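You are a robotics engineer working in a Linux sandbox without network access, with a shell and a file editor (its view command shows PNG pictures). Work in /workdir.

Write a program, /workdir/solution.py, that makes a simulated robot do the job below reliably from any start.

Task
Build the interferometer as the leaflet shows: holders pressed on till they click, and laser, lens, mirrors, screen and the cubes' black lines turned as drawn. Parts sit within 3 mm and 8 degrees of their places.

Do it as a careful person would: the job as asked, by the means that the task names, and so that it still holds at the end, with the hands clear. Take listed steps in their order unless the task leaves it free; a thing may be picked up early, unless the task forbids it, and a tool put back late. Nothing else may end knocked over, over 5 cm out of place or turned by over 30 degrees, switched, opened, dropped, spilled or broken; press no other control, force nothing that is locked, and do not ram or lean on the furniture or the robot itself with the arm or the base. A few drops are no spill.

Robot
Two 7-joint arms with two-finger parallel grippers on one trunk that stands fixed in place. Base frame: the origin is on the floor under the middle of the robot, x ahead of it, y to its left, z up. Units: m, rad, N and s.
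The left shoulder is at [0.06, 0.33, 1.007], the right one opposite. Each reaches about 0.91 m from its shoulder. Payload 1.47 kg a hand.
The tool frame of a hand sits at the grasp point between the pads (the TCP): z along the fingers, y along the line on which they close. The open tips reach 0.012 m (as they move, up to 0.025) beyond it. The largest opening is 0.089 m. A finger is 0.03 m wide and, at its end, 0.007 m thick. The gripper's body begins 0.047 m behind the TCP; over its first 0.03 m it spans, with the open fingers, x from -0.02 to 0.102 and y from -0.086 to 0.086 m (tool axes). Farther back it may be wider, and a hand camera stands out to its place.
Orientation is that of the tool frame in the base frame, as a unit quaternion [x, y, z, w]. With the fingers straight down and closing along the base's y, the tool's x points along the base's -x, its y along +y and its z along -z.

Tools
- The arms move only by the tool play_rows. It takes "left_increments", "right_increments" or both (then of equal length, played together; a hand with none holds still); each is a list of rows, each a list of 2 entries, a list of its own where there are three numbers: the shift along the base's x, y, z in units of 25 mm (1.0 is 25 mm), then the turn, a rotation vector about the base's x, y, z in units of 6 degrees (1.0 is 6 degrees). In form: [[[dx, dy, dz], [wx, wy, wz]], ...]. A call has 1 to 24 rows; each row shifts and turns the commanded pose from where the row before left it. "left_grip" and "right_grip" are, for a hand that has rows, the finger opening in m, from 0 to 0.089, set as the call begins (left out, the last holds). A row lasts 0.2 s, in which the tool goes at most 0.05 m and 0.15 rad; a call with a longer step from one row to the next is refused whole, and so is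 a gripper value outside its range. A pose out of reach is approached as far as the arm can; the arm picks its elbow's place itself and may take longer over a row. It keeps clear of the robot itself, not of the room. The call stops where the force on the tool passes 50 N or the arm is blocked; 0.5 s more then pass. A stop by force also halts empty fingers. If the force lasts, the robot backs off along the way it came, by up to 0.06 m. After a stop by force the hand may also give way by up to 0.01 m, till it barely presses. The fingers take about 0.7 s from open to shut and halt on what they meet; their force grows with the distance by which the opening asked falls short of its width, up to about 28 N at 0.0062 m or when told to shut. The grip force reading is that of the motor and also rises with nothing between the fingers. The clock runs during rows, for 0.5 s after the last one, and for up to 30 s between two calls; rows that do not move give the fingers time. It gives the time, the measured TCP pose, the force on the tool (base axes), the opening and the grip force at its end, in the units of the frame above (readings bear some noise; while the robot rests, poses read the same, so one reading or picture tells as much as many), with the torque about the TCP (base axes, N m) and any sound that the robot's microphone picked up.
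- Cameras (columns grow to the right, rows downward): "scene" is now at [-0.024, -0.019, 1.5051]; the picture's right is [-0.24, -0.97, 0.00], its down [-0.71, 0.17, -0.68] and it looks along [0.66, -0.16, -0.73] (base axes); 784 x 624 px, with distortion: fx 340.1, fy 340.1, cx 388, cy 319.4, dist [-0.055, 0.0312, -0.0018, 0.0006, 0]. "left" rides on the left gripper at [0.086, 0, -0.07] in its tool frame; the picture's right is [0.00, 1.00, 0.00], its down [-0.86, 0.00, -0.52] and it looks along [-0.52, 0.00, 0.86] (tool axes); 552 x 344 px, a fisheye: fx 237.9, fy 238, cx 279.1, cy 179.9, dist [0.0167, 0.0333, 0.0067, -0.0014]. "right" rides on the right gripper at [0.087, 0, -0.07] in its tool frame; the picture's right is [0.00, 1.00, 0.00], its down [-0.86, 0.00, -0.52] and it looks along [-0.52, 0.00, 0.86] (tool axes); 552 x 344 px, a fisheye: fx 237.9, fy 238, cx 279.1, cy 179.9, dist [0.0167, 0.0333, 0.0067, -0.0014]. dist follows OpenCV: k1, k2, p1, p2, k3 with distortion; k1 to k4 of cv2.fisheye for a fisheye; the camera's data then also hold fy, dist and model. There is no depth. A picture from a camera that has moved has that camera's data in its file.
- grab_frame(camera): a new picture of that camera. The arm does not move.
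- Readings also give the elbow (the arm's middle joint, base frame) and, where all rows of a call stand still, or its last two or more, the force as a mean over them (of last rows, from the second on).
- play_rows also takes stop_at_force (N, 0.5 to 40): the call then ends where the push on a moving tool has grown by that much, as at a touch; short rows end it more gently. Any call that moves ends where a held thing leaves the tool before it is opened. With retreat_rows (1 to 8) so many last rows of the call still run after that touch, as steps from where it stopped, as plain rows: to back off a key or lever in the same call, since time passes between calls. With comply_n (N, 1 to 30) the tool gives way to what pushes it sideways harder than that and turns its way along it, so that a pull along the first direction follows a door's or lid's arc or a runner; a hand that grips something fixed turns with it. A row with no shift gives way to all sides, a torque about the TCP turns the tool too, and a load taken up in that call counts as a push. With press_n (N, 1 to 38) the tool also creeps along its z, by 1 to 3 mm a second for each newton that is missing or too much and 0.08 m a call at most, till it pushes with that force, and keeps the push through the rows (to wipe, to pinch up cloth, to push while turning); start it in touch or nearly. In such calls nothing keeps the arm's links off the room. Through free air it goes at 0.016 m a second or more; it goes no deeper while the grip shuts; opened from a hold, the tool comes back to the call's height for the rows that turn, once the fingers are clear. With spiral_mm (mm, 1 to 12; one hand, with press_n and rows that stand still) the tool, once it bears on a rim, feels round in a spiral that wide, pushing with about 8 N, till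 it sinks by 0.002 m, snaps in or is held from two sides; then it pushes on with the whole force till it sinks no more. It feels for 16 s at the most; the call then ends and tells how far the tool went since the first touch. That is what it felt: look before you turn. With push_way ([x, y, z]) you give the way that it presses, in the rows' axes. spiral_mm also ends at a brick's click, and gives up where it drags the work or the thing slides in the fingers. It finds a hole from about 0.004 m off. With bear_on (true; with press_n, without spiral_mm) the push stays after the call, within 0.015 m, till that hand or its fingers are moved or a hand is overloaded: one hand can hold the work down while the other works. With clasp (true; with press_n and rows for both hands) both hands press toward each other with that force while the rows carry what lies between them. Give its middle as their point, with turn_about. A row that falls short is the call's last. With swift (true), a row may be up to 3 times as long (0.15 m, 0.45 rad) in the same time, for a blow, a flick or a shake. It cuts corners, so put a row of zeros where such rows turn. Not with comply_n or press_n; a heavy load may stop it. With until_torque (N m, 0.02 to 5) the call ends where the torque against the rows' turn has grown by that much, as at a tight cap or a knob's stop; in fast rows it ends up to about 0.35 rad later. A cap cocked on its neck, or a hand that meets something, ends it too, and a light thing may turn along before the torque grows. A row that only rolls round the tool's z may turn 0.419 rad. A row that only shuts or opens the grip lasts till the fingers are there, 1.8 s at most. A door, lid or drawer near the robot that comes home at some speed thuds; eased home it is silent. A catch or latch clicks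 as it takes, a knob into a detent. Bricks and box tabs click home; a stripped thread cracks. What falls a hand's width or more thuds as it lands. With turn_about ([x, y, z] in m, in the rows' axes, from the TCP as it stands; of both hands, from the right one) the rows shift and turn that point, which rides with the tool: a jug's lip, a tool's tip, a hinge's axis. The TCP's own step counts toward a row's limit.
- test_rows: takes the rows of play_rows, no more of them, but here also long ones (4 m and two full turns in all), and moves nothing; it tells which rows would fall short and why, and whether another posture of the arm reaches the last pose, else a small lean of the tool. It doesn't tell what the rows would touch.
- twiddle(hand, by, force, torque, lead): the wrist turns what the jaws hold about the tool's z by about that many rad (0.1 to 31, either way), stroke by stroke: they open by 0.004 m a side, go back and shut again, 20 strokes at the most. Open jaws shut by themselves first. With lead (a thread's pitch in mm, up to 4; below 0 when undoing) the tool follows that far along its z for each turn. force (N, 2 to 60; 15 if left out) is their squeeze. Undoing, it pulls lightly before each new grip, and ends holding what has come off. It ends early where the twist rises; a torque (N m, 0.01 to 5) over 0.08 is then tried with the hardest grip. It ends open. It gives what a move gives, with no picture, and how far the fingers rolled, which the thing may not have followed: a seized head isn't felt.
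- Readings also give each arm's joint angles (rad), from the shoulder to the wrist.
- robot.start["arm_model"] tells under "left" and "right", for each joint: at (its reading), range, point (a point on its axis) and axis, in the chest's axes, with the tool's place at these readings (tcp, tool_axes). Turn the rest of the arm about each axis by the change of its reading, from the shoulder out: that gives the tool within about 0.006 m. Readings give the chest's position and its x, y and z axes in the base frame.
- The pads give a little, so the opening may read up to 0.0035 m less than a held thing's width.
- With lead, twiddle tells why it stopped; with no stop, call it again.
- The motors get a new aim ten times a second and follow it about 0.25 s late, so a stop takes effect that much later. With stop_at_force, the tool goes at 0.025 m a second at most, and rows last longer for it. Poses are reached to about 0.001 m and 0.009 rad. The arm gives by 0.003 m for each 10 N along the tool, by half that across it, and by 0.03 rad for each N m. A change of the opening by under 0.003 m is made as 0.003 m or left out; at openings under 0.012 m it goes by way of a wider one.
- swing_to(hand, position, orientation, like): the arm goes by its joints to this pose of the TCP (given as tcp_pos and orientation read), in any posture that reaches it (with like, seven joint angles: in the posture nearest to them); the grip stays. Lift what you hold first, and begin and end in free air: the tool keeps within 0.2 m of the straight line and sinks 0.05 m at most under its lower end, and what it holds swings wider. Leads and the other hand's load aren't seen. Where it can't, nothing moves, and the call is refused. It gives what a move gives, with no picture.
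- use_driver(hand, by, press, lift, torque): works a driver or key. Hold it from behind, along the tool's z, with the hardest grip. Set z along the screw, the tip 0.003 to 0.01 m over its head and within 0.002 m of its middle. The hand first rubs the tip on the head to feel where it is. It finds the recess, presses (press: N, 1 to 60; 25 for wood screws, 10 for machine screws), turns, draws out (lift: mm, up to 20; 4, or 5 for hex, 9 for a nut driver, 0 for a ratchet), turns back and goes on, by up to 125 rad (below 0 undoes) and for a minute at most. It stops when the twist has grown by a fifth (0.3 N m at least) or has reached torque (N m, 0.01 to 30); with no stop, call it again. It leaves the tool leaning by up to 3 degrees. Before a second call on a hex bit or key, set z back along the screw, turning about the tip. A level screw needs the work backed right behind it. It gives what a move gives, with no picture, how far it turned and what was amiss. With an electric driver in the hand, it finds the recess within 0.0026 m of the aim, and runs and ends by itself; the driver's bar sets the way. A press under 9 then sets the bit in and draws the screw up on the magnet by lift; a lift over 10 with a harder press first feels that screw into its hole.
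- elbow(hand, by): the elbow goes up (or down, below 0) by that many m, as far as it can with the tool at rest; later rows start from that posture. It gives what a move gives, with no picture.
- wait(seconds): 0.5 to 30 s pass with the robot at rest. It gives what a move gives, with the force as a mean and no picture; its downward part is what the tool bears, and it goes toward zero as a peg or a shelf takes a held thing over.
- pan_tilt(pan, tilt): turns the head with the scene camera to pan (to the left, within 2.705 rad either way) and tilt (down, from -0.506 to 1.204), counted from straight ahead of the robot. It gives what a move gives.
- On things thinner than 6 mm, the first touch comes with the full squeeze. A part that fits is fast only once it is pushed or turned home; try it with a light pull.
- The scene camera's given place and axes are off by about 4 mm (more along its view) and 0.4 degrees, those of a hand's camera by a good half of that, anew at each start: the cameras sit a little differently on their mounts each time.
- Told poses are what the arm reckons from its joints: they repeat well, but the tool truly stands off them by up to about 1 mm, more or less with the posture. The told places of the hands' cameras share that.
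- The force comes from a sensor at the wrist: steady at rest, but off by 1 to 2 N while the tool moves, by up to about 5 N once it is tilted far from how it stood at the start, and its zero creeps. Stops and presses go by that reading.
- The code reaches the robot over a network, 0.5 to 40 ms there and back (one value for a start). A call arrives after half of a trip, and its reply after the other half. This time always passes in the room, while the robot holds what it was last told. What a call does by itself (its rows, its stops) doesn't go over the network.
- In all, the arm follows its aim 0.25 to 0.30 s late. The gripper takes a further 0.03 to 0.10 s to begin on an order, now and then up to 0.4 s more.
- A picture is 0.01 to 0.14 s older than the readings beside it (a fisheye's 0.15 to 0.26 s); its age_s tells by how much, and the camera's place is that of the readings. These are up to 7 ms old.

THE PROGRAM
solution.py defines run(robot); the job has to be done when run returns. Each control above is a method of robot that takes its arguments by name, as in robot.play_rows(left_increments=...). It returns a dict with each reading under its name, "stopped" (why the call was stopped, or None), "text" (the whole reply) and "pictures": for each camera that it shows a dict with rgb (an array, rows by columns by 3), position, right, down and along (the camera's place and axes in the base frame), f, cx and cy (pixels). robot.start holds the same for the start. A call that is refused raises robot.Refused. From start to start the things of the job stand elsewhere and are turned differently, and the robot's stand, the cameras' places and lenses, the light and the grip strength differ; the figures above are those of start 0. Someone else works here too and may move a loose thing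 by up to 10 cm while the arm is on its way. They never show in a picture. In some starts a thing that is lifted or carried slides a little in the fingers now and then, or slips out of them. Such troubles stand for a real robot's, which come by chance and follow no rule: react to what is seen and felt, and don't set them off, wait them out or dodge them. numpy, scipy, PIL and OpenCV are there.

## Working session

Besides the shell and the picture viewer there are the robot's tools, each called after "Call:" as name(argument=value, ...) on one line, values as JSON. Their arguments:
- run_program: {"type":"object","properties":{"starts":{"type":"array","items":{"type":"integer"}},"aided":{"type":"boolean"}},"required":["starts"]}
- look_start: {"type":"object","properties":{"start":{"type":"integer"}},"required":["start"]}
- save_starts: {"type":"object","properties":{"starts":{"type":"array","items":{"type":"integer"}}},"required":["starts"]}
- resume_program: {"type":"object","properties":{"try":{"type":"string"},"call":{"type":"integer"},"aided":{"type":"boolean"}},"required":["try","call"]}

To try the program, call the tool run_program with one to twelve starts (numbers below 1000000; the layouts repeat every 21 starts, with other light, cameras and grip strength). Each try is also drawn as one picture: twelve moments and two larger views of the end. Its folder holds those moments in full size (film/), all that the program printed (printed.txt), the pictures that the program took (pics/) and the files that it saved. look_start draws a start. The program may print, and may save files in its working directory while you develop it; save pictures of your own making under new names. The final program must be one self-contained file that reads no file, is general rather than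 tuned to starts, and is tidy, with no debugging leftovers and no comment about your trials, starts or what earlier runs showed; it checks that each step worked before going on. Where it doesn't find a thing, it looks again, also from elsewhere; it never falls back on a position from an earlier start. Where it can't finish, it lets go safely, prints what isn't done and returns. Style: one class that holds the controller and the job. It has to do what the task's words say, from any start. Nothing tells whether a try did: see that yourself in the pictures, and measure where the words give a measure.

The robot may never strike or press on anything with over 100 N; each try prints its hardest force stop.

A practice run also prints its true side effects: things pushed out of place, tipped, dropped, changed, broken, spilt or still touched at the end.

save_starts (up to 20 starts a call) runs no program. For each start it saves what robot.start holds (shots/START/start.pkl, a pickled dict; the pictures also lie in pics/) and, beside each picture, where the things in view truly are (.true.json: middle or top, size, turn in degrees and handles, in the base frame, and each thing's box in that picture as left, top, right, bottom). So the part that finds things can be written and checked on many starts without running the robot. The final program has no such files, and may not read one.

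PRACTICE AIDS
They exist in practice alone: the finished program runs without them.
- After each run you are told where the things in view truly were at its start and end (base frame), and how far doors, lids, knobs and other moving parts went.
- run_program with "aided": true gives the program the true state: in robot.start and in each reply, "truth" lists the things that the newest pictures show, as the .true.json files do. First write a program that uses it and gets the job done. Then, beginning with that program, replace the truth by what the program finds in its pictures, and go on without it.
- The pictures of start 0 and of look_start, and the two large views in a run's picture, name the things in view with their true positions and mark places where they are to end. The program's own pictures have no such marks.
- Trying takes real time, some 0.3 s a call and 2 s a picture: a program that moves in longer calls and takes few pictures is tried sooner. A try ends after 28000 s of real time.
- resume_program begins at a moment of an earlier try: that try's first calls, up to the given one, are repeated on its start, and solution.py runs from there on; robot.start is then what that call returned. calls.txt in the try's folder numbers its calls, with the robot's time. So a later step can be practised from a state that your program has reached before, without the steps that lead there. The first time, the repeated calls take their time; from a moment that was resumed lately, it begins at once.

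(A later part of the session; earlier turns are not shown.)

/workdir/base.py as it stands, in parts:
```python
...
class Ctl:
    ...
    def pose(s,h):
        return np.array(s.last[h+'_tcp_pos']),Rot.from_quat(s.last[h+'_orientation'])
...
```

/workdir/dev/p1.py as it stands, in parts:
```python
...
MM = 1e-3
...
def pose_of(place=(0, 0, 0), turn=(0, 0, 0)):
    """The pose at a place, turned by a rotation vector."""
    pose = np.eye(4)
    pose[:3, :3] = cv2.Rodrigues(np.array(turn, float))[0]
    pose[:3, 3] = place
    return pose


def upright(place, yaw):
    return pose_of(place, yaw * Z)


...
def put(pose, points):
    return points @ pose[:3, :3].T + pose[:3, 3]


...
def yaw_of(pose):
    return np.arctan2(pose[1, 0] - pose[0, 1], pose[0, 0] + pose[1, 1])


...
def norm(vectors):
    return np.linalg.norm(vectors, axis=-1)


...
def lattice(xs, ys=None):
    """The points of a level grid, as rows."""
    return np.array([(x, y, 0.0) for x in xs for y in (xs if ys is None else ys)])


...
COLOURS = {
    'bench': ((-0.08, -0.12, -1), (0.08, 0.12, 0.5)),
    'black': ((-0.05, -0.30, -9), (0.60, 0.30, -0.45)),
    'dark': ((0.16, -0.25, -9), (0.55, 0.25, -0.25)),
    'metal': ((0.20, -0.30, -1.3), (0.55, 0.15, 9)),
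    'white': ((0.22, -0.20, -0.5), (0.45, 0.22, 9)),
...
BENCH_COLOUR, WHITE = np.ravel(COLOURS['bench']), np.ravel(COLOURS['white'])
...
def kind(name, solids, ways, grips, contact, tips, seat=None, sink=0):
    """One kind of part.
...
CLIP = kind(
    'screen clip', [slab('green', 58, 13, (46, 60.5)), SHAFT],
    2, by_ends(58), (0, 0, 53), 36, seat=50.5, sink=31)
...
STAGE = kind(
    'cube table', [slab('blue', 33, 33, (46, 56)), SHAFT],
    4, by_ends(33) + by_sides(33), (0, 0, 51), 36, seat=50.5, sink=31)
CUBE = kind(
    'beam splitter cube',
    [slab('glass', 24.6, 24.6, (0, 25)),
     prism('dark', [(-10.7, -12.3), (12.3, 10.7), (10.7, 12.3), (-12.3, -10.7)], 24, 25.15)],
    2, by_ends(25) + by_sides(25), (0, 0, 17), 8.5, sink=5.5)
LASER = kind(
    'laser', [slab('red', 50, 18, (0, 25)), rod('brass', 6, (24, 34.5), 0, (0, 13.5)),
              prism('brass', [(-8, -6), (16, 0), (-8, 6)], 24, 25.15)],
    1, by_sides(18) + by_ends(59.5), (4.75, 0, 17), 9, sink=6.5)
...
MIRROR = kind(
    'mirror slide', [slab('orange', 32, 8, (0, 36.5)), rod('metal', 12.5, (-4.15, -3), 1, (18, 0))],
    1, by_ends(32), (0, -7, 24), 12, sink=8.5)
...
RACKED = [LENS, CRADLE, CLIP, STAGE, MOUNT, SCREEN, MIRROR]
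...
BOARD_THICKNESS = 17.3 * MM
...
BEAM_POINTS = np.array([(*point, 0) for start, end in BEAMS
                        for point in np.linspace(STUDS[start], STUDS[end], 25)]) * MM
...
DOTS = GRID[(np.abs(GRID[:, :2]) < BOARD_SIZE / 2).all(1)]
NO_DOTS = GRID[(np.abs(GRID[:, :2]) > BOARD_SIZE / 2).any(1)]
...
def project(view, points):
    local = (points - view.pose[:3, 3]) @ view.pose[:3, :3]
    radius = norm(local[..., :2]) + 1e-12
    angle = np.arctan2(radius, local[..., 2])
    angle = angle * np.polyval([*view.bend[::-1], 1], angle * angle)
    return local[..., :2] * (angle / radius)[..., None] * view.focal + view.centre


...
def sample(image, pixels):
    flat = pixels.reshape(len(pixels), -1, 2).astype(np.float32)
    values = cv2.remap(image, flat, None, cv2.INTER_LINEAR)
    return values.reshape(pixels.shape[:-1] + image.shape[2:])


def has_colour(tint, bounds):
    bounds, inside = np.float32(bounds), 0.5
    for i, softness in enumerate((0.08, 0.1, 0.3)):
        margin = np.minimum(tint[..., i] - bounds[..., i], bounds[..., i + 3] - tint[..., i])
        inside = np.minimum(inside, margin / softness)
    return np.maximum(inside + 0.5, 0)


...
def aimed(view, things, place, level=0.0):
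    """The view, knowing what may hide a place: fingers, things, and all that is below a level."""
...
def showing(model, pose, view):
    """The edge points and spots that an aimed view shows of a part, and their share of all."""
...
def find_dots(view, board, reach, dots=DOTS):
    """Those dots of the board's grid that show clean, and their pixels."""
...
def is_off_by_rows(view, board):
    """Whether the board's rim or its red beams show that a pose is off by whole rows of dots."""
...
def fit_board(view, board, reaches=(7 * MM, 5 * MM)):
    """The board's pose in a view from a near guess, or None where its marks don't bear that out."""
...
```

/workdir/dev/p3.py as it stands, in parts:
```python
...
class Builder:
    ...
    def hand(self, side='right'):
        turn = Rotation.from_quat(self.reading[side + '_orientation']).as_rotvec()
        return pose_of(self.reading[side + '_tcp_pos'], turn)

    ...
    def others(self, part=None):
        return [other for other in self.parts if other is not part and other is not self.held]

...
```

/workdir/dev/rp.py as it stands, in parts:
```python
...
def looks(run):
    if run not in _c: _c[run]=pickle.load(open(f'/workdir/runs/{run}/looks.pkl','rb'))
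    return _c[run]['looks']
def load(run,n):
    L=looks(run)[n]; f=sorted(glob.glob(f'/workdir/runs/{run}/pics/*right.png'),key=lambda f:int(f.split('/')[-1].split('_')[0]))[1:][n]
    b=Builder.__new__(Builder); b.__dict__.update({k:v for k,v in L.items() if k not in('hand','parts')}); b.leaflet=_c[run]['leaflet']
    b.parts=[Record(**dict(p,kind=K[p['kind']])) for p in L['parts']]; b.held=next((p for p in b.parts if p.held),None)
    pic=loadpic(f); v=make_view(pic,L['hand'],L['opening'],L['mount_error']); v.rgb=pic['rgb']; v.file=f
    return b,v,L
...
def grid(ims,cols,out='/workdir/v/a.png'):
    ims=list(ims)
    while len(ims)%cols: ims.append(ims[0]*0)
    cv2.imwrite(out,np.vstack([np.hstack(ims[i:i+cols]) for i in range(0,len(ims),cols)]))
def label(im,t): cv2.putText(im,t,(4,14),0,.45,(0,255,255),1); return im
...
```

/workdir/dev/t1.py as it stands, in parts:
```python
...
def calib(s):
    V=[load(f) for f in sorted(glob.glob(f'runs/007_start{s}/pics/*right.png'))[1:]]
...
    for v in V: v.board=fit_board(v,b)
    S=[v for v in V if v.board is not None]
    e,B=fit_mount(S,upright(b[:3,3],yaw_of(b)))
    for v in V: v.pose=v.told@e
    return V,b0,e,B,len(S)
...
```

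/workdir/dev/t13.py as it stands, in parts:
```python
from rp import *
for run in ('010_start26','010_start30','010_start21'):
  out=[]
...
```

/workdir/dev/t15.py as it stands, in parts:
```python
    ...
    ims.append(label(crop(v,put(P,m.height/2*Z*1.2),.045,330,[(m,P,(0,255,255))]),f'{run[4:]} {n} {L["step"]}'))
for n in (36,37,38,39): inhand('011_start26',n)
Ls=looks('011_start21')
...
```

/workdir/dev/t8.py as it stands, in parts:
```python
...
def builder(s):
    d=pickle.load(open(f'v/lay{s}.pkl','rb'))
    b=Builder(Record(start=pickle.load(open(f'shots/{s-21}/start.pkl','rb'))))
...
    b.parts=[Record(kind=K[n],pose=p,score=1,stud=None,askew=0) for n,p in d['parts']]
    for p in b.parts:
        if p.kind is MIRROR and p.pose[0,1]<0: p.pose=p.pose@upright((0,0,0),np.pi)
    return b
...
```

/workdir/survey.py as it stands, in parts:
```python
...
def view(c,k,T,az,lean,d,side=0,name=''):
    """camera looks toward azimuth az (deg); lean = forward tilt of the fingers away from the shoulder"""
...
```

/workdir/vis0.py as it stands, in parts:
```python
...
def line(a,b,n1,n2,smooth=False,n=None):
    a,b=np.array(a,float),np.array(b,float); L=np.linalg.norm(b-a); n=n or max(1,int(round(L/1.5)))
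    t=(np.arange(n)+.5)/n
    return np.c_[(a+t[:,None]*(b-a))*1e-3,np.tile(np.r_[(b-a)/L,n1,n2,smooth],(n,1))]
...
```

View /workdir/start0/pics/000_scene.png

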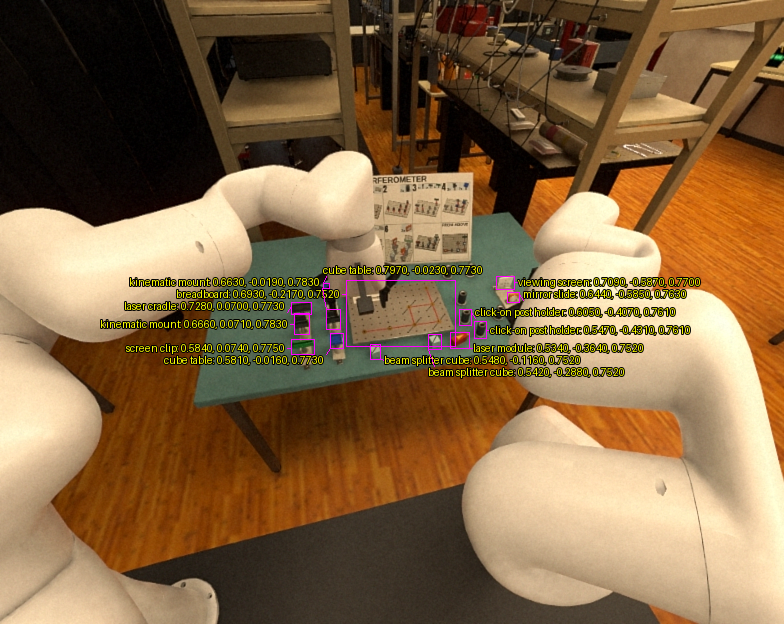

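View /workdir/runs/011_start21/film.png

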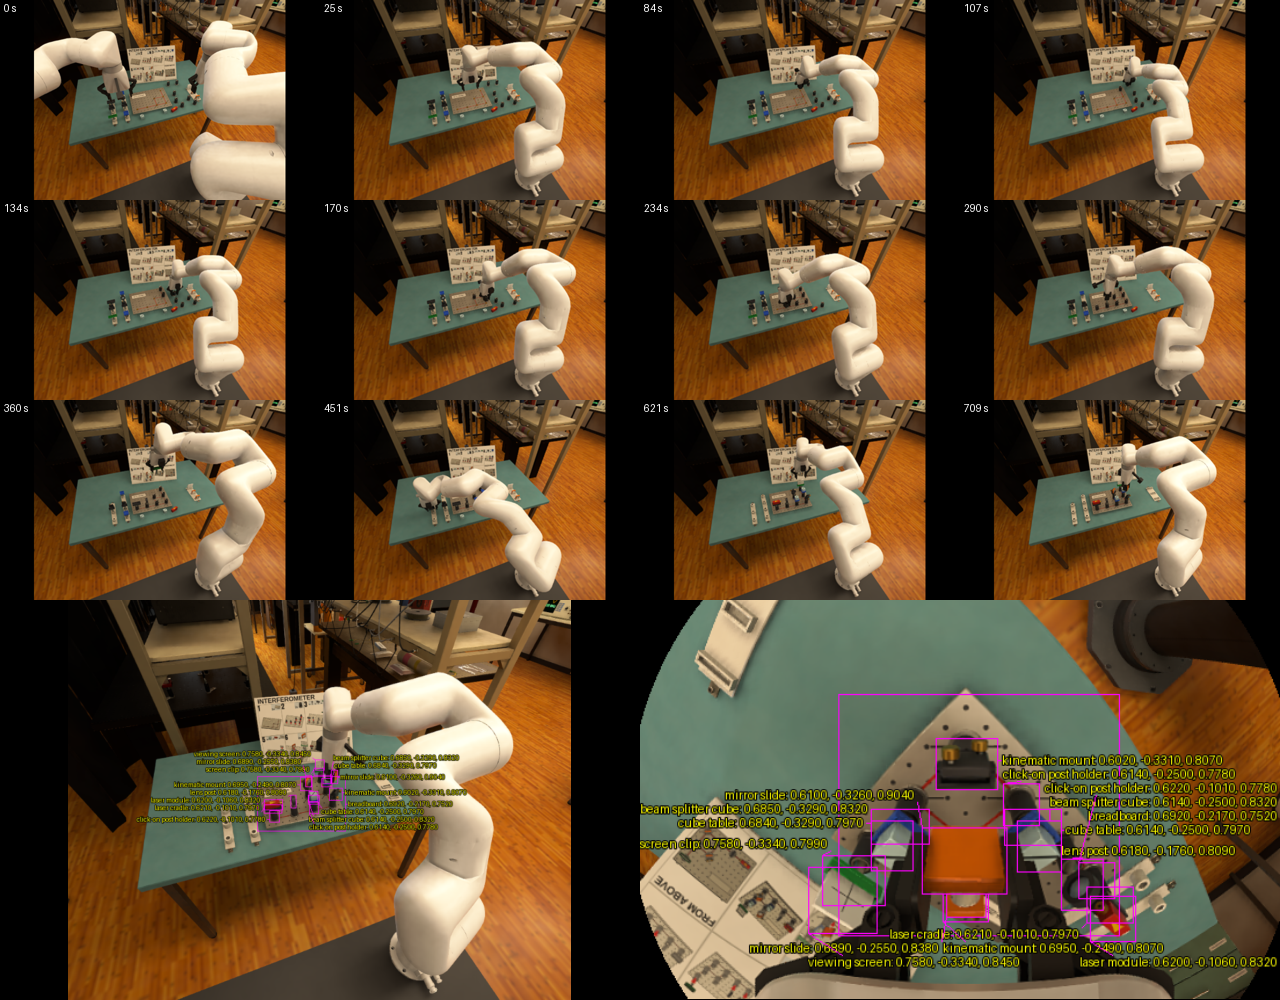

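```bash
cd /workdir && cat runs/011_start21/printed.txt; sed -n '/== screen clip/,/== cube table/p' runs/011_start21/log.txt | cut -c1-170; cat dev/colours.py dev/t17.py dev/t8.py
```

```text
the mirror slide at the far mirror: it does not sit as drawn
the mirror slide at the near mirror: it does not sit in the fingers as it should
the mirror slide at the near mirror: it does not sit in the fingers as it should
the mirror slide at the near mirror: it does not sit in the fingers as it should
the mirror slide at the near mirror: it does not sit in the fingers as it should
the mirror slide at the near mirror: it does not sit in the fingers as it should
the mirror slide at the near mirror: it does not sit in the fingers as it should
^^^^^^^^^^^^^^^^^^^^^^^^^^^^^^^^^^^^^^^^^^^^^^^^^^
  File "solution.py", line 1166, in insist
    raise RuntimeError(f'gave up on {what}')
RuntimeError: gave up on the mirror slide at the near mirror

real 1545 s, cpu 91 s, calls 458
== screen clip@screen
- approach
  #208 t336 13 [583.0 73.9 845.0] e [-0.6 -0.1 -0.2] F [0.3 -0.3 -0.6] M [0.03 0.02 0.02] w72.4   
  #209 look 36
    board (0.0 0.0 0.7 | 0.1 -0.0 0.1)
    locate screen clip 0.80 (0.3 -0.6 -0.0 | -0.0 0.0 -0.6)
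    plan lean 5 width 58.0
- take
  #210 t337 2 [583.1 73.4 834.0] e [0.2 -0.4 0.8] F [0.0 -0.5 -0.3] M [0.06 -0.01 0.01] w72.4   
  #211 t338 2 [583.3 74.3 833.5] e [0.4 0.5 0.3] F [-0.2 -0.3 -0.6] M [0.04 -0.05 0.01] w72.4   
  #212 t340 8 [582.9 74.1 802.4] e [-0.0 0.3 -0.3] F [0.1 -0.1 -0.1] M [0.00 0.00 0.00] w72.4 T  
  #213 t341 2 [582.7 73.9 802.1] e [-0.2 0.1 -0.6] F [0.1 -0.4 -0.3] M [0.05 0.01 0.01] w72.4   
  #214 t342 3 [582.7 73.9 802.1] e [-0.1 0.1 -0.3] F [-0.2 -0.6 0.1] M [0.07 -0.03 0.02] w57.6   
  #215 t344 6 [583.0 74.5 836.0] e [0.1 0.7 0.3] F [0.1 -0.5 -1.2] M [0.06 0.00 0.00] w57.6   
- carry
  #216 t350 24 [758.1 -333.8 880.6] e [-0.6 -0.1 -0.3] F [0.0 -0.1 -0.9] M [0.00 -0.01 0.01] w57.6   
  #217 t350 1 [758.1 -333.8 880.6] e [-0.6 -0.1 -0.3] F [0.3 -0.1 -1.1] M [0.01 0.02 0.01] w57.6   
  #218 look 37
    like 0.51
    like 0.53
    grip change [-0.1 -0.1 0.2] contact [-0.2 0.1 0.2]
  #219 t354 11 [659.7 -270.0 1050.0] e [-0.3 0.0 0.0] F [-0.2 -0.4 -1.1] M [0.04 -0.05 0.02] w57.6   
  #220 look 38
    board (0.2 0.8 -0.9 | -0.1 0.1 -0.0)
  #221 t357 12 [759.6 -334.4 879.9] e [-0.0 -0.4 -0.1] F [0.1 0.2 -1.1] M [-0.03 -0.01 0.01] w57.6   
  #222 look 39
    like 0.53
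    like 0.56
    grip change [-0.0 0.2 -0.2] contact [-0.6 0.3 0.2]
  #223 t360 11 [660.1 -270.4 1049.8] e [0.1 -0.4 -0.2] F [-0.1 -0.2 -1.2] M [0.02 -0.04 0.00] w57.6   
  #224 look 40
    board (-0.1 -0.2 -0.0 | -0.2 0.0 -0.1)
  #225 t363 12 [759.5 -333.4 880.5] e [-0.4 0.2 0.5] F [-0.2 -0.2 -1.0] M [0.02 -0.06 0.01] w57.6   
  #226 look 41
    like 0.51
    like 0.57
    grip change [0.0 0.2 -0.0] contact [0.3 -0.0 0.7]
  #227 t367 11 [659.9 -269.8 1049.6] e [-0.1 0.2 -0.4] F [-0.1 0.0 -0.8] M [0.00 -0.03 0.01] w57.6   
  #228 look 42
    board (-0.2 -0.1 -0.1 | 0.1 0.0 0.0)
  #229 t370 12 [759.4 -333.9 880.2] e [-0.2 -0.6 -0.5] F [0.1 -0.5 -1.0] M [0.07 -0.01 0.02] w57.6   
  #230 look 43
    board (0.2 -0.4 0.1 | -0.0 -0.1 -0.0)
    like 0.55
    like 0.55
    grip change [0.1 -0.0 0.0] contact [-0.4 -0.2 -0.3]
- fit
  #231 t371 3 [759.5 -333.9 863.1] e [-0.1 -0.2 0.5] F [0.2 -0.3 -0.9] M [0.04 0.02 0.01] w57.6   
- press
  #232 t372 9 [759.2 -333.7 854.7] e [-0.4 0.0 29.1] F [-0.6 -0.3 -0.5] M [0.05 0.04 0.01] w57.6 T stopped in row 4 TOUCH 
  #233 t374 3 [757.8 -333.5 850.8] e [-0.1 0.2 0.1] F [0.5 -0.2 -0.8] M [0.01 0.01 0.00] w57.6   
  #234 t375 3 [757.5 -333.7 848.1] e [0.8 -0.0 1.4] F [2.4 -0.4 0.3] M [0.02 -0.14 0.01] w57.6   
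  #235 t376 3 [757.1 -333.9 843.9] e [1.2 -0.2 1.2] F [3.1 -0.4 0.2] M [-0.03 -0.12 0.01] w57.6   
  #236 t377 3 [756.9 -334.0 840.6] e [1.8 -0.3 1.9] F [5.2 -0.3 1.2] M [0.07 -0.15 0.01] w57.6   
  #237 t378 3 [757.0 -333.9 837.6] e [2.4 -0.2 2.9] F [5.3 -0.2 0.8] M [0.03 -0.14 0.02] w57.6   
  #238 t379 3 [756.9 -333.9 833.4] e [2.7 -0.2 2.7] F [4.9 -0.2 1.3] M [0.03 -0.20 -0.01] w57.6   
  #239 t380 3 [756.5 -333.8 830.3] e [2.8 -0.2 3.6] F [6.1 -0.7 1.5] M [0.06 -0.17 0.01] w57.6   
  #240 t382 3 [756.2 -333.7 826.7] e [2.8 -0.0 4.0] F [6.0 -0.5 1.8] M [0.06 -0.24 0.01] w57.6   
  #241 t383 3 [755.9 -333.8 825.9] e [2.8 -0.1 7.2] F [3.7 -0.6 6.7] M [0.04 -0.07 0.02] w57.6   
  #242 t384 3 [756.0 -333.8 825.9] e [0.1 0.0 0.0] F [1.2 -0.2 0.4] M [0.02 0.01 0.00] w57.6   
  #243 t385 3 [756.0 -333.8 826.0] e [0.1 0.0 0.1] F [0.2 -0.7 -0.4] M [0.10 0.02 0.01] w72.0   
  #244 t387 7 [755.9 -333.7 870.5] e [-0.1 0.1 0.5] F [0.4 0.1 -0.6] M [-0.03 0.04 -0.02] w72.0   
- check
  #245 look 44
    board (0.1 -0.1 -0.3 | -0.0 0.1 0.0)
    locate screen clip 0.69 (0.5 -2.3 -1.0 | 0.0 -0.0 -0.1)
== cube table@second cube
import sys; sys.path.insert(0,'/workdir')
from vis0 import *
import glob,json
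import collections
def tablecol(img):
    f=img.reshape(-1,3)[::7]; m=(f[:,1]>1.15*f[:,0])&(f[:,2]>.65*f[:,1])&(f[:,2]<1.3*f[:,1])&(f[:,1]>25)
    return np.median(f[m],0)
S=collections.defaultdict(list)
pts={'laser module':('red',[(-22,0,12.5),(-18,5,12.5),(-18,-5,12.5),(15,6,12.5),(15,-6,12.5)]),'beam splitter cube':('cyan',[(6,-6,12.5),(-6,6,12.5)]),
'mirror slide':('orange',[(0,0,18),(8,0,18),(-8,0,18)]),'viewing screen':('white',[(0,0,25),(12,0,25),(-12,0,25)]),'screen clip':('green',[(20,5,30),(-20,-5,30),(0,5,30),(0,-5,30),(0,0,28)]),
'cube table':('blue',[(0,0,26),(8,8,26),(14,0,28),(0,14,28)]),'laser cradle':('dark',[(0,0,27),(15,0,27),(-15,0,27)]),'lens post':('lens',[(0,0,40),(8,0,38)]),'kinematic mount':('mount',[(0,3,38),(0,-8,20)]),
'click-on post holder':('holder',[(0,0,21),(0,0,10)]),'breadboard':('board',[(-25,0,5),(-50,-37,5),(50,62,5)])}
for s in range(21,33):
    tr=json.load(open(f'shots/{s-21}/pics/000_scene.true.json'))['things']
    row=[]
    for f in sorted(glob.glob(f'runs/007_start{s}/pics/*right.png'))[1:]:
        p=loadpic(f); img=cv2.GaussianBlur(p['rgb'].astype(np.float32),(0,0),.8); t=tablecol(img); row.append(t.round())
        L=np.log((img+6)/(t+6))
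        for th in tr:
            if th['name'] not in pts: continue
            c,P=pts[th['name']]; W=apply(frame(th['centre'],np.radians(th['yaw'])),np.array(P)*1e-3)
            if np.linalg.norm(W[0]-p['position'])>.36: continue
            for u,v in project(p,W):
                if 30<u<520 and 5<v<205:
                    l=L[int(round(v)),int(round(u))]; S[c].append((l[0]-l[1],l[2]-l[1],l.mean()))
    print(s,*row)
for c,v in S.items():
    print(c,len(v)); print(np.percentile(v,[5,25,50,75,95],axis=0).T.round(2))
from rp import *
NAMES={'laser module':LASER,'beam splitter cube':CUBE,'mirror slide':MIRROR,'viewing screen':SCREEN,'screen clip':CLIP,'cube table':STAGE,'laser cradle':CRADLE,'lens post':LENS,'kinematic mount':MOUNT,'click-on post holder':HOLDER}
for run in sys.argv[1:]:
  for n,L in enumerate(looks(run)):
    h=[p for p in L['parts'] if p['held']]
    if h and L['truth']:
        m=K[h[0]['kind']]; P=L['hand']@L['grip']; c=put(P,np.array({MOUNT.name:(0,.0085,0),LASER.name:(.005,0,0)}.get(m.name,(0,0,0)))+m.height/2*Z)
        T=L['truth']['things'] if isinstance(L['truth'],dict) else L['truth']
        T=[t for t in T if NAMES.get(t['name']) is m]
        if not T: print(n,L['step'],'none'); continue
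        t=min(T,key=lambda t:norm(c-t['centre']))
        d=(t['centre']-c)/MM
        if norm(d)<30: print(n,L['step'],'hand xyz',(d@L['hand'][:3,:3]).round(1),'world',d.round(1), {k:v for k,v in t.items() if k in('size',)})
import sys,time,pickle; sys.path[:0]=['/workdir','/workdir/dev']
from core import *
K={k.name:k for k in KINDS}
def builder(s):
    d=pickle.load(open(f'v/lay{s}.pkl','rb'))
    b=Builder(Record(start=pickle.load(open(f'shots/{s-21}/start.pkl','rb'))))
    b.board,b.level,b.bench,b.leaflet=d['board'],d['level'],d['bench'],d['leaflet']
    b.parts=[Record(kind=K[n],pose=p,score=1,stud=None,askew=0) for n,p in d['parts']]
    for p in b.parts:
        if p.kind is MIRROR and p.pose[0,1]<0: p.pose=p.pose@upright((0,0,0),np.pi)
    return b
if __name__=='__main__':
  for s in map(int,sys.argv[1:]):
    b=builder(s); t0=time.time(); out=[]
    for model,stud,turn in STEPS:
        loose=[p for p in b.parts if p.kind is model and not p.stud]
        plans=[(b.plan(p,stud,turn),p) for p in loose]
        ok=[(pl,p) for pl,p in plans if pl]
        if not ok:
            out.append(model.name[:6]+':NONE'); pl,p=Record(turn=turn),loose[0]
        else:
            pl,p=max(ok,key=lambda x:norm(x[1].pose[:2,3]-b.shoulder[:2]))
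            out.append('%s%s:%.0f/%.1f'%(model.name[:4],round(pl.width*1e3) if model is LASER else '',np.degrees(np.arccos(-pl.hand[2,2])),pl.cost))
        p.pose=b.drawn(stud,turn); p.stud=stud
    print(s,b.board[:2,3].round(2),'%.0fs'%(time.time()-t0),*out,flush=True)
```

```bash
cd /workdir/dev && export OMP_NUM_THREADS=1 OPENBLAS_NUM_THREADS=1 && cat > t18.py <<'EOF'
from rp import *
import collections
np.set_printoptions(precision=2,suppress=True,linewidth=160)
S=collections.defaultdict(list)
for run in ('011_start21','011_start26'):
  for n,L in enumerate(looks(run)):
    if L['phase']!='carry': continue
    b,v,L=load(run,n)
    if not b.held: continue
    m=b.held.kind; P=v.hand@b.grip
    e,s,sh=showing(m,P,aimed(v,[],P[:3,3]))
    t=sample(v.tint,project(v,put(P,s[:,:3]))[:,None])[:,0]
    for name,bd in COLOURS.items():
        k=(s[:,7:]==np.ravel(bd)).all(1)&(s[:,6]>np.percentile(s[:,6],30))
        if k.any(): S[m.name,name]+=list(t[k])
    if m is MIRROR: print(n,np.median(t,0), np.percentile(t,[10,90],axis=0).ravel())
for k,v in S.items(): print(k,len(v),*np.percentile(v,[10,50,90],axis=0).T, '%.2f'%has_colour(np.array(v),np.ravel(COLOURS[k[1]])).mean())
EOF
python3 t18.py
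```

```text
70 [ 0.94 -0.61 -0.5 ] [ 0.84 -0.77 -0.71  0.99 -0.52 -0.39]
74 [ 0.95 -0.63 -0.55] [ 0.88 -0.92 -0.78  1.01 -0.6  -0.46]
77 [ 1.04 -1.49 -0.83] [ 0.98 -2.14 -1.1   1.07 -0.99 -0.52]
78 [ 1.04 -1.46 -0.84] [ 0.98 -2.17 -1.09  1.07 -0.96 -0.57]
79 [ 1.04 -1.45 -0.82] [ 1.   -2.07 -1.09  1.07 -0.98 -0.7 ]
80 [ 1.04 -1.45 -0.84] [ 1.   -2.12 -1.08  1.07 -1.01 -0.75]
81 [ 1.03 -1.5  -0.84] [ 0.99 -2.16 -1.09  1.07 -1.02 -0.7 ]
82 [ 1.03 -1.43 -0.84] [ 0.98 -2.12 -1.04  1.06 -0.98 -0.48]
('holder', 'black') 373 [0.21 0.32 0.4 ] [-0.1   0.02  0.21] [-2.66 -2.27 -1.44] 0.99
('holder', 'metal') 126 [0.36 0.42 0.52] [-0.35 -0.15 -0.1 ] [-0.83 -0.45 -0.03] 0.86
('lens post', 'dark') 90 [0.34 0.38 0.44] [-0.11 -0.04  0.02] [-2.07 -1.28 -0.52] 0.96
('lens post', 'metal') 96 [0.16 0.34 0.38] [-0.13 -0.11 -0.06] [-0.57 -0.46 -0.38] 0.82
('lens post', 'glass') 127 [0.15 0.18 0.22] [0.02 0.05 0.09] [-1.43 -0.98 -0.79] 0.87
('laser cradle', 'dark') 8 [0.36 0.41 0.47] [-0.03  0.01  0.07] [-2.23 -1.91 -0.95] 1.00
('screen clip', 'metal') 70 [0.1  0.23 0.32] [-0.11 -0.09 -0.06] [-0.47 -0.39 -0.15] 0.55
('screen clip', 'green') 84 [-0.75 -0.29 -0.02] [-0.8  -0.6  -0.31] [-2.39 -1.11 -0.7 ] 0.72
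('cube table', 'blue') 20 [-0.12  0.05  0.25] [0.38 0.71 0.87] [-1.39 -0.79 -0.35] 0.86
('cube table', 'metal') 3 [0.32 0.36 0.39] [-0.12 -0.12 -0.1 ] [-0.57 -0.51 -0.44] 1.00
('kinematic mount', 'dark') 22 [0.36 0.4  0.5 ] [-0.11 -0.05  0.01] [-1.69 -1.36 -0.89] 0.91
('kinematic mount', 'metal') 19 [0.17 0.3  0.4 ] [-0.13 -0.07 -0.05] [-0.7  -0.53 -0.34] 0.80
('kinematic mount', 'brass') 97 [0.43 0.6  0.7 ] [-1.24 -0.95 -0.48] [-1.55 -0.76 -0.34] 0.90
('beam splitter cube', 'dark') 4 [0.3  0.32 0.36] [-0.07 -0.06 -0.04] [-1.27 -1.12 -0.94] 1.00
('beam splitter cube', 'glass') 24 [0.16 0.24 0.28] [-0.04 -0.01  0.01] [-0.68 -0.39 -0.19] 0.86
('laser', 'red') 12 [1.04 1.61 1.76] [-0.9  -0.36 -0.24] [-1.39 -1.03 -0.91] 0.46
('laser', 'brass') 13 [0.59 0.61 0.64] [-1.68 -1.25 -0.92] [-0.87 -0.75 -0.43] 1.00
('screen', 'white') 8 [0.31 0.34 0.37] [-0.09 -0.06 -0.05] [-0.3  -0.09  0.01] 0.96
('mirror slide', 'orange') 64 [0.88 1.03 1.07] [-2.16 -1.53 -0.6 ] [-1.04 -0.8  -0.43] 0.40
```

```bash
cd /workdir/dev && cat t1.py t7.py; cat t15.py
```

```text
import sys,glob,json,time; sys.path[:0]=['/workdir','/workdir/dev']
from p1 import *
from base import loadpic
MOUNTT=np.eye(4); MOUNTT[:3,3]=[.087,0,-.07]; a=np.radians(31); MOUNTT[:3,:3]=np.c_[[0,1,0],[-np.cos(a),0,-np.sin(a)],[-np.sin(a),0,np.cos(a)]]
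def load(f,err=np.eye(4),w=.089):
    p=loadpic(f); T=pose_of(p['position']); T[:3,:3]=np.c_[p['right'],p['down'],p['along']]
    return make_view(p,T@inverse(MOUNTT),w,err)
def calib(s):
    V=[load(f) for f in sorted(glob.glob(f'runs/007_start{s}/pics/*right.png'))[1:]]
    b0=search_board(V[0],.7573,np.arange(-130,-60,2.5)*DEG); b=fit_board(V[0],b0,(9*MM,7*MM,5*MM))
    for v in V: v.board=fit_board(v,b)
    S=[v for v in V if v.board is not None]
    e,B=fit_mount(S,upright(b[:3,3],yaw_of(b)))
    for v in V: v.pose=v.told@e
    return V,b0,e,B,len(S)
if __name__=='__main__':
  for s in range(21,33):
    t=time.time(); V,b0,e,B,n=calib(s)
    tr=json.load(open(f'shots/{s-21}/pics/000_scene.true.json'))['things'][0]
    print(s,n,tr['centre'],tr['yaw'],'rough',(b0[:2,3]-B[:2,3]).round(3),round((yaw_of(b0)-yaw_of(B))/DEG,1),'B',B[:3,3].round(4),round(yaw_of(B)/DEG,2),'e',(e[:3,3]/MM).round(1),(turn_of(e)/DEG).round(2),'%.1fs'%(time.time()-t))
    print('    ',*[(len(find_dots(v,b,5*MM)[0]),((b[:3,3]-B[:3,3])/MM).round(1).tolist()) if (b:=fit_board(v,B)) is not None else None for v in V])
import sys,glob,json,time,pickle; sys.path[:0]=['/workdir','/workdir/dev']
from core import *
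from t1 import load
import t1
t1.make_view=make_view
NAMES={'laser module':LASER,'beam splitter cube':CUBE,'mirror slide':MIRROR,'viewing screen':SCREEN,'screen clip':CLIP,'cube table':STAGE,'laser cradle':CRADLE,'lens post':LENS,'kinematic mount':MOUNT,'click-on post holder':HOLDER}
if __name__=='__main__':
  for s in map(int,sys.argv[1:]):
    V,b0,e,B,n=t1.calib(s); t0=time.time()
    b=Builder(Record(start=pickle.load(open('shots/0/start.pkl','rb')))); b.board=B; b.bench_level=B[2,3]-BOARD_THICKNESS
    b.bench=bench_outline(V,b.bench_level); b.leaflet=leaflet_points(V,B,b.bench_level)
    for model in KINDS:
        mirrors=[p.pose[:3,3] for p in b.parts if p.kind is MIRROR]
        b.search(model,V,mirrors if model is SCREEN else None)
    tr=[t for t in json.load(open(f'shots/{s-21}/pics/000_scene.true.json'))['things'] if t['name'] in NAMES]
    out=[]
    for f in b.parts:
        k=f.kind;p=f.pose
        if k is HOLDER: continue
        t=min([t for t in tr if NAMES[t['name']] is k],key=lambda t:norm(p[:2,3]-t['centre'][:2]))
        d=(put(p,np.array({MOUNT.name:(0,8.5,0),LASER.name:(5,0,0)}.get(k.name,(0,0,0)))*MM)[:2]-t['centre'][:2])/MM; a=wrap(yaw_of(p)/DEG-t['yaw'],360/max(k.ways,1))
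        if norm(d)>2.5 or abs(a)>2.5: out.append(k.name+'(%.0f,%.0f,%.0f)'%(*d,a))
    print(s,len(b.parts),'%.0fs'%(time.time()-t0),'min score %.2f'%min(p.score for p in b.parts),out,put(inverse(B),b.leaflet[[0,49]]).round(3)[:,:2].tolist(),flush=True)
    pickle.dump(dict(board=B,level=b.bench_level,bench=b.bench,leaflet=b.leaflet,parts=[(p.kind.name,p.pose) for p in b.parts]),open(f'v/lay{s}.pkl','wb'))
from rp import *
ims=[]
def inhand(run,n):
    b,v,L=load(run,n); P=v.hand@b.grip; m=b.held.kind
    ims.append(label(crop(v,put(P,m.height/2*Z*1.2),.045,330,[(m,P,(0,255,255))]),f'{run[4:]} {n} {L["step"]}'))
for n in (36,37,38,39): inhand('011_start26',n)
Ls=looks('011_start21')
for n,L in enumerate(Ls):
    if L['step'].startswith('mirror') and len(ims)<16:
        b,v,L=load('011_start21',n)
        if b.held: inhand('011_start21',n)
        else:
            c=[p for p in b.parts if p.kind is MIRROR]; p=min(c,key=lambda p:norm(p.pose[:3,3]-v.hand[:3,3]))
            ims.append(label(crop(v,put(p.pose,.018*Z),.045,330,[(MIRROR,p.pose,(0,255,255))]),f'{n} {L["phase"]}'))
grid(ims,4)
```

```bash
cd /workdir && export OMP_NUM_THREADS=1 OPENBLAS_NUM_THREADS=1 && cat > dev/t19.py <<'EOF'
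import sys; sys.path[:0]=['/workdir','/workdir/dev']
from rp import *
import t1,t8,collections
t1.make_view=make_view
S=collections.defaultdict(list)
def add(m,P,v,things,rim):
    e,s,sh=showing(m,P,aimed(v,things,put(P,m.contact),rim))
    if len(s)<2: return
    px=project(v,put(P,s[:,:3])); t=sample(v.tint,px[:,None])[:,0]
    k=(s[:,7:]==m.colour).all(1)&(s[:,6]>np.percentile(s[:,6],30))
    S[m.name]+=list(t[k])
for s in range(21,33):
    V,b0,e,B,n=t1.calib(s); b=t8.builder(s)
    for p in b.parts:
        for v in V:
            if norm(v.pose[:3,3]-p.pose[:3,3])<.35: add(p.kind,p.pose,v,b.others(p),p.pose[2,3]+p.kind.sink if p.kind in RACKED else 0)
for run in ('011_start21','011_start26','010_start30'):
  for n,L in enumerate(looks(run)):
    if n<9: continue
    b,v,L=load(run,n)
    for p in b.parts:
        P=v.hand@b.grip if p is b.held else p.pose
        if norm(v.pose[:3,3]-P[:3,3])<.22 and p.kind in(LASER,MIRROR,CLIP,STAGE,CUBE): add(p.kind,P,v,b.others(p),P[2,3]+p.kind.sink if p.kind in RACKED and p is not b.held else 0)
im=np.full((700,700,3),255,np.uint8)
col={'laser':(0,0,255),'mirror slide':(0,160,255),'screen clip':(0,160,0),'cube table':(255,0,0),'beam splitter cube':(200,200,0),'laser cradle':(0,0,0),'screen':(200,0,200)}
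f=lambda a,b:(int((a+1.2)*200),int((1.2-b)*200))
for x in np.arange(-1,2.3,.25): cv2.line(im,f(x,-3),f(x,3),(230,230,230)); cv2.putText(im,'%g'%x,f(x,1.1),0,.35,(0,0,0))
for x in np.arange(-2.25,1.1,.25): cv2.line(im,f(-3,x),f(3,x),(230,230,230)); cv2.putText(im,'%g'%x,f(-1.18,x),0,.35,(0,0,0))
for k,c in col.items():
    for t in S[k]: cv2.circle(im,f(*t[:2]),1,c,-1)
cv2.imwrite('v/a.png',im)
EOF
python3 dev/t19.py
```

```text
(no output)
```

View /workdir/v/a.png

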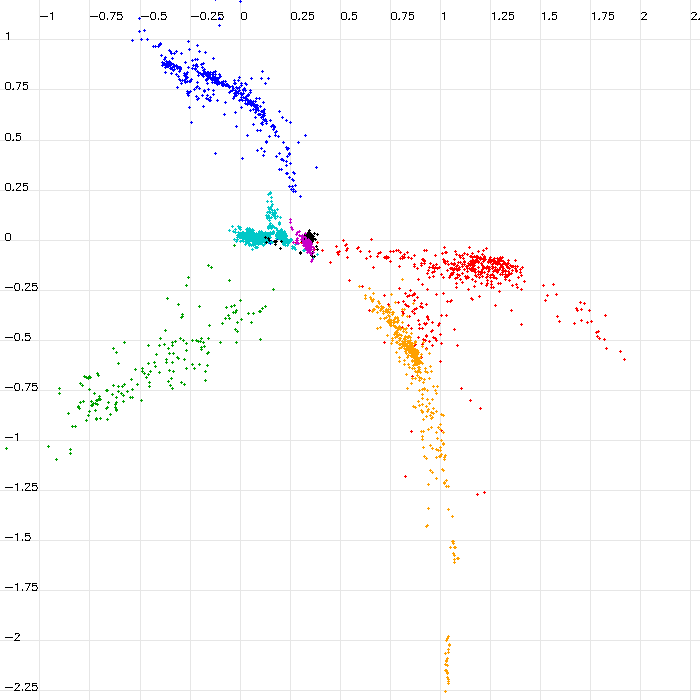

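```bash
cd /workdir/dev && export OMP_NUM_THREADS=1 OPENBLAS_NUM_THREADS=1 && cat > t20.py <<'EOF'
from rp import *
ims=[]
for run in ('011_start21','011_start26','010_start30'):
  for n,L in enumerate(looks(run)):
    if n<9: continue
    b,v,L=load(run,n); B=upright((*b.board[:2,3],b.level+BOARD_THICKNESS),yaw_of(b.board))
    r=fit_board(v,B); d,p=find_dots(v,B,7*MM)
    if r is None and L['phase'] in('carry','check'):
        err=norm(project(v,put(B,d))-p)
        print(run,n,L['step'],L['phase'],len(d),(err<.6).sum(),is_off_by_rows(v,B))
        im=v.rgb[:,:,::-1].copy()
        for q in p: cv2.circle(im,tuple(np.int32(q)),5,(0,255,0),1)
        if len(ims)<4 and n not in (39,41): ims.append(label(im,f'{run} {n}'))
grid(ims,2)
EOF
python3 t20.py
```

```text
011_start21 37 screen clip@screen carry 51 51 True
011_start21 39 screen clip@screen carry 52 24 True
011_start21 41 screen clip@screen carry 50 50 True
```

View /workdir/v/a.png

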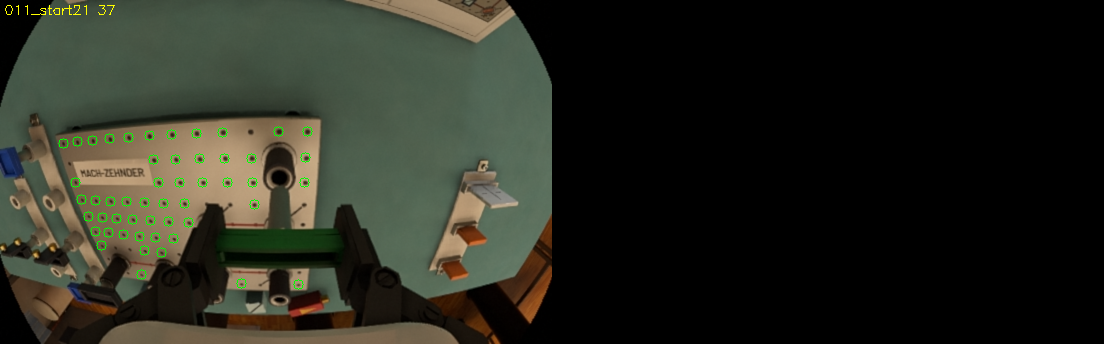

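```bash
cd /workdir/dev && export OMP_NUM_THREADS=1 OPENBLAS_NUM_THREADS=1 && cat > t21.py <<'EOF'
from rp import *
def parts(view,board):
    pixels = project(view, put(board, DOTS))
    bare = has_colour(sample(view.tint, pixels), BENCH_COLOUR) * sample(view.open, pixels)
    dots, pixels = find_dots(view, board, 5 * MM, NO_DOTS)
    a,b=(bare > 0.5).sum(), (norm(project(view, put(board, dots)) - pixels) < 1).sum()
    shifts = lattice(np.arange(-4, 5) * 25 * MM)[:, None, None]
    across = np.array([0, 1, -1])[:, None] * (X - Y) * 6 * MM
    pixels = project(view, put(board, shifts + BEAM_POINTS[:, None] + across))
    red = sample(view.tint, pixels)[..., 0]
    line = np.clip((red[..., 0] - red[..., 1:].max(2)) / 0.2, 0, 1) * (red.min(2) > 0.2)
    scores = (line * sample(view.open, pixels).min(2)).sum(1)
    return int(a),int(b),int(scores.max()),int(scores[len(scores)//2])
out=[]
for run in ('011_start21',):
  for n,L in enumerate(looks(run)):
    if n<9: continue
    b,v,L=load(run,n); B=upright((*b.board[:2,3],b.level+BOARD_THICKNESS),yaw_of(b.board))
    r=parts(v,B)
    if L['phase']!='approach': out.append(f"{n}:{r}".replace(' ',''))
    if n in (37,39): print(n,[parts(v,B@pose_of(s*.025)) for s in (X,-X,Y,-Y)])
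print(*out)
EOF
python3 t21.py
```

```text
37 [(7, 6, 15, 7), (0, 4, 15, 6), (12, 3, 15, 1), (3, 11, 15, 0)]
39 [(7, 6, 15, 7), (0, 5, 15, 5), (12, 3, 15, 0), (3, 10, 15, 0)]
10:(0,0,12,7) 11:(0,0,25,24) 13:(0,0,18,11) 14:(0,0,23,22) 16:(0,0,40,40) 17:(0,0,50,50) 19:(0,0,72,72) 20:(0,0,71,71) 22:(0,0,67,67) 23:(0,0,67,67) 25:(0,0,49,49) 26:(0,0,52,52) 28:(0,0,30,30) 29:(0,0,37,37) 31:(0,0,13,12) 32:(0,0,23,23) 34:(0,0,42,42) 35:(0,0,38,38) 37:(0,0,15,5) 38:(0,0,56,56) 39:(0,0,15,5) 40:(0,0,60,60) 41:(0,0,15,5) 42:(0,0,58,58) 43:(0,0,12,4) 44:(0,0,23,23) 46:(0,0,46,46) 47:(0,0,46,46) 49:(0,0,44,44) 50:(0,0,41,41) 52:(0,0,32,32) 53:(0,0,38,38) 55:(0,0,20,18) 56:(0,0,36,36) 58:(0,0,44,44) 59:(0,0,45,45) 61:(0,0,57,57) 62:(0,0,58,58) 64:(0,0,48,48) 65:(0,0,51,51) 67:(0,0,5,2) 68:(0,0,11,10) 70:(0,0,22,22) 71:(0,0,40,40) 74:(0,0,21,21) 75:(0,0,37,37) 77:(0,0,13,7) 78:(0,0,12,7) 79:(0,0,13,7) 80:(0,0,13,7) 81:(0,0,13,7) 82:(0,0,13,7)
```

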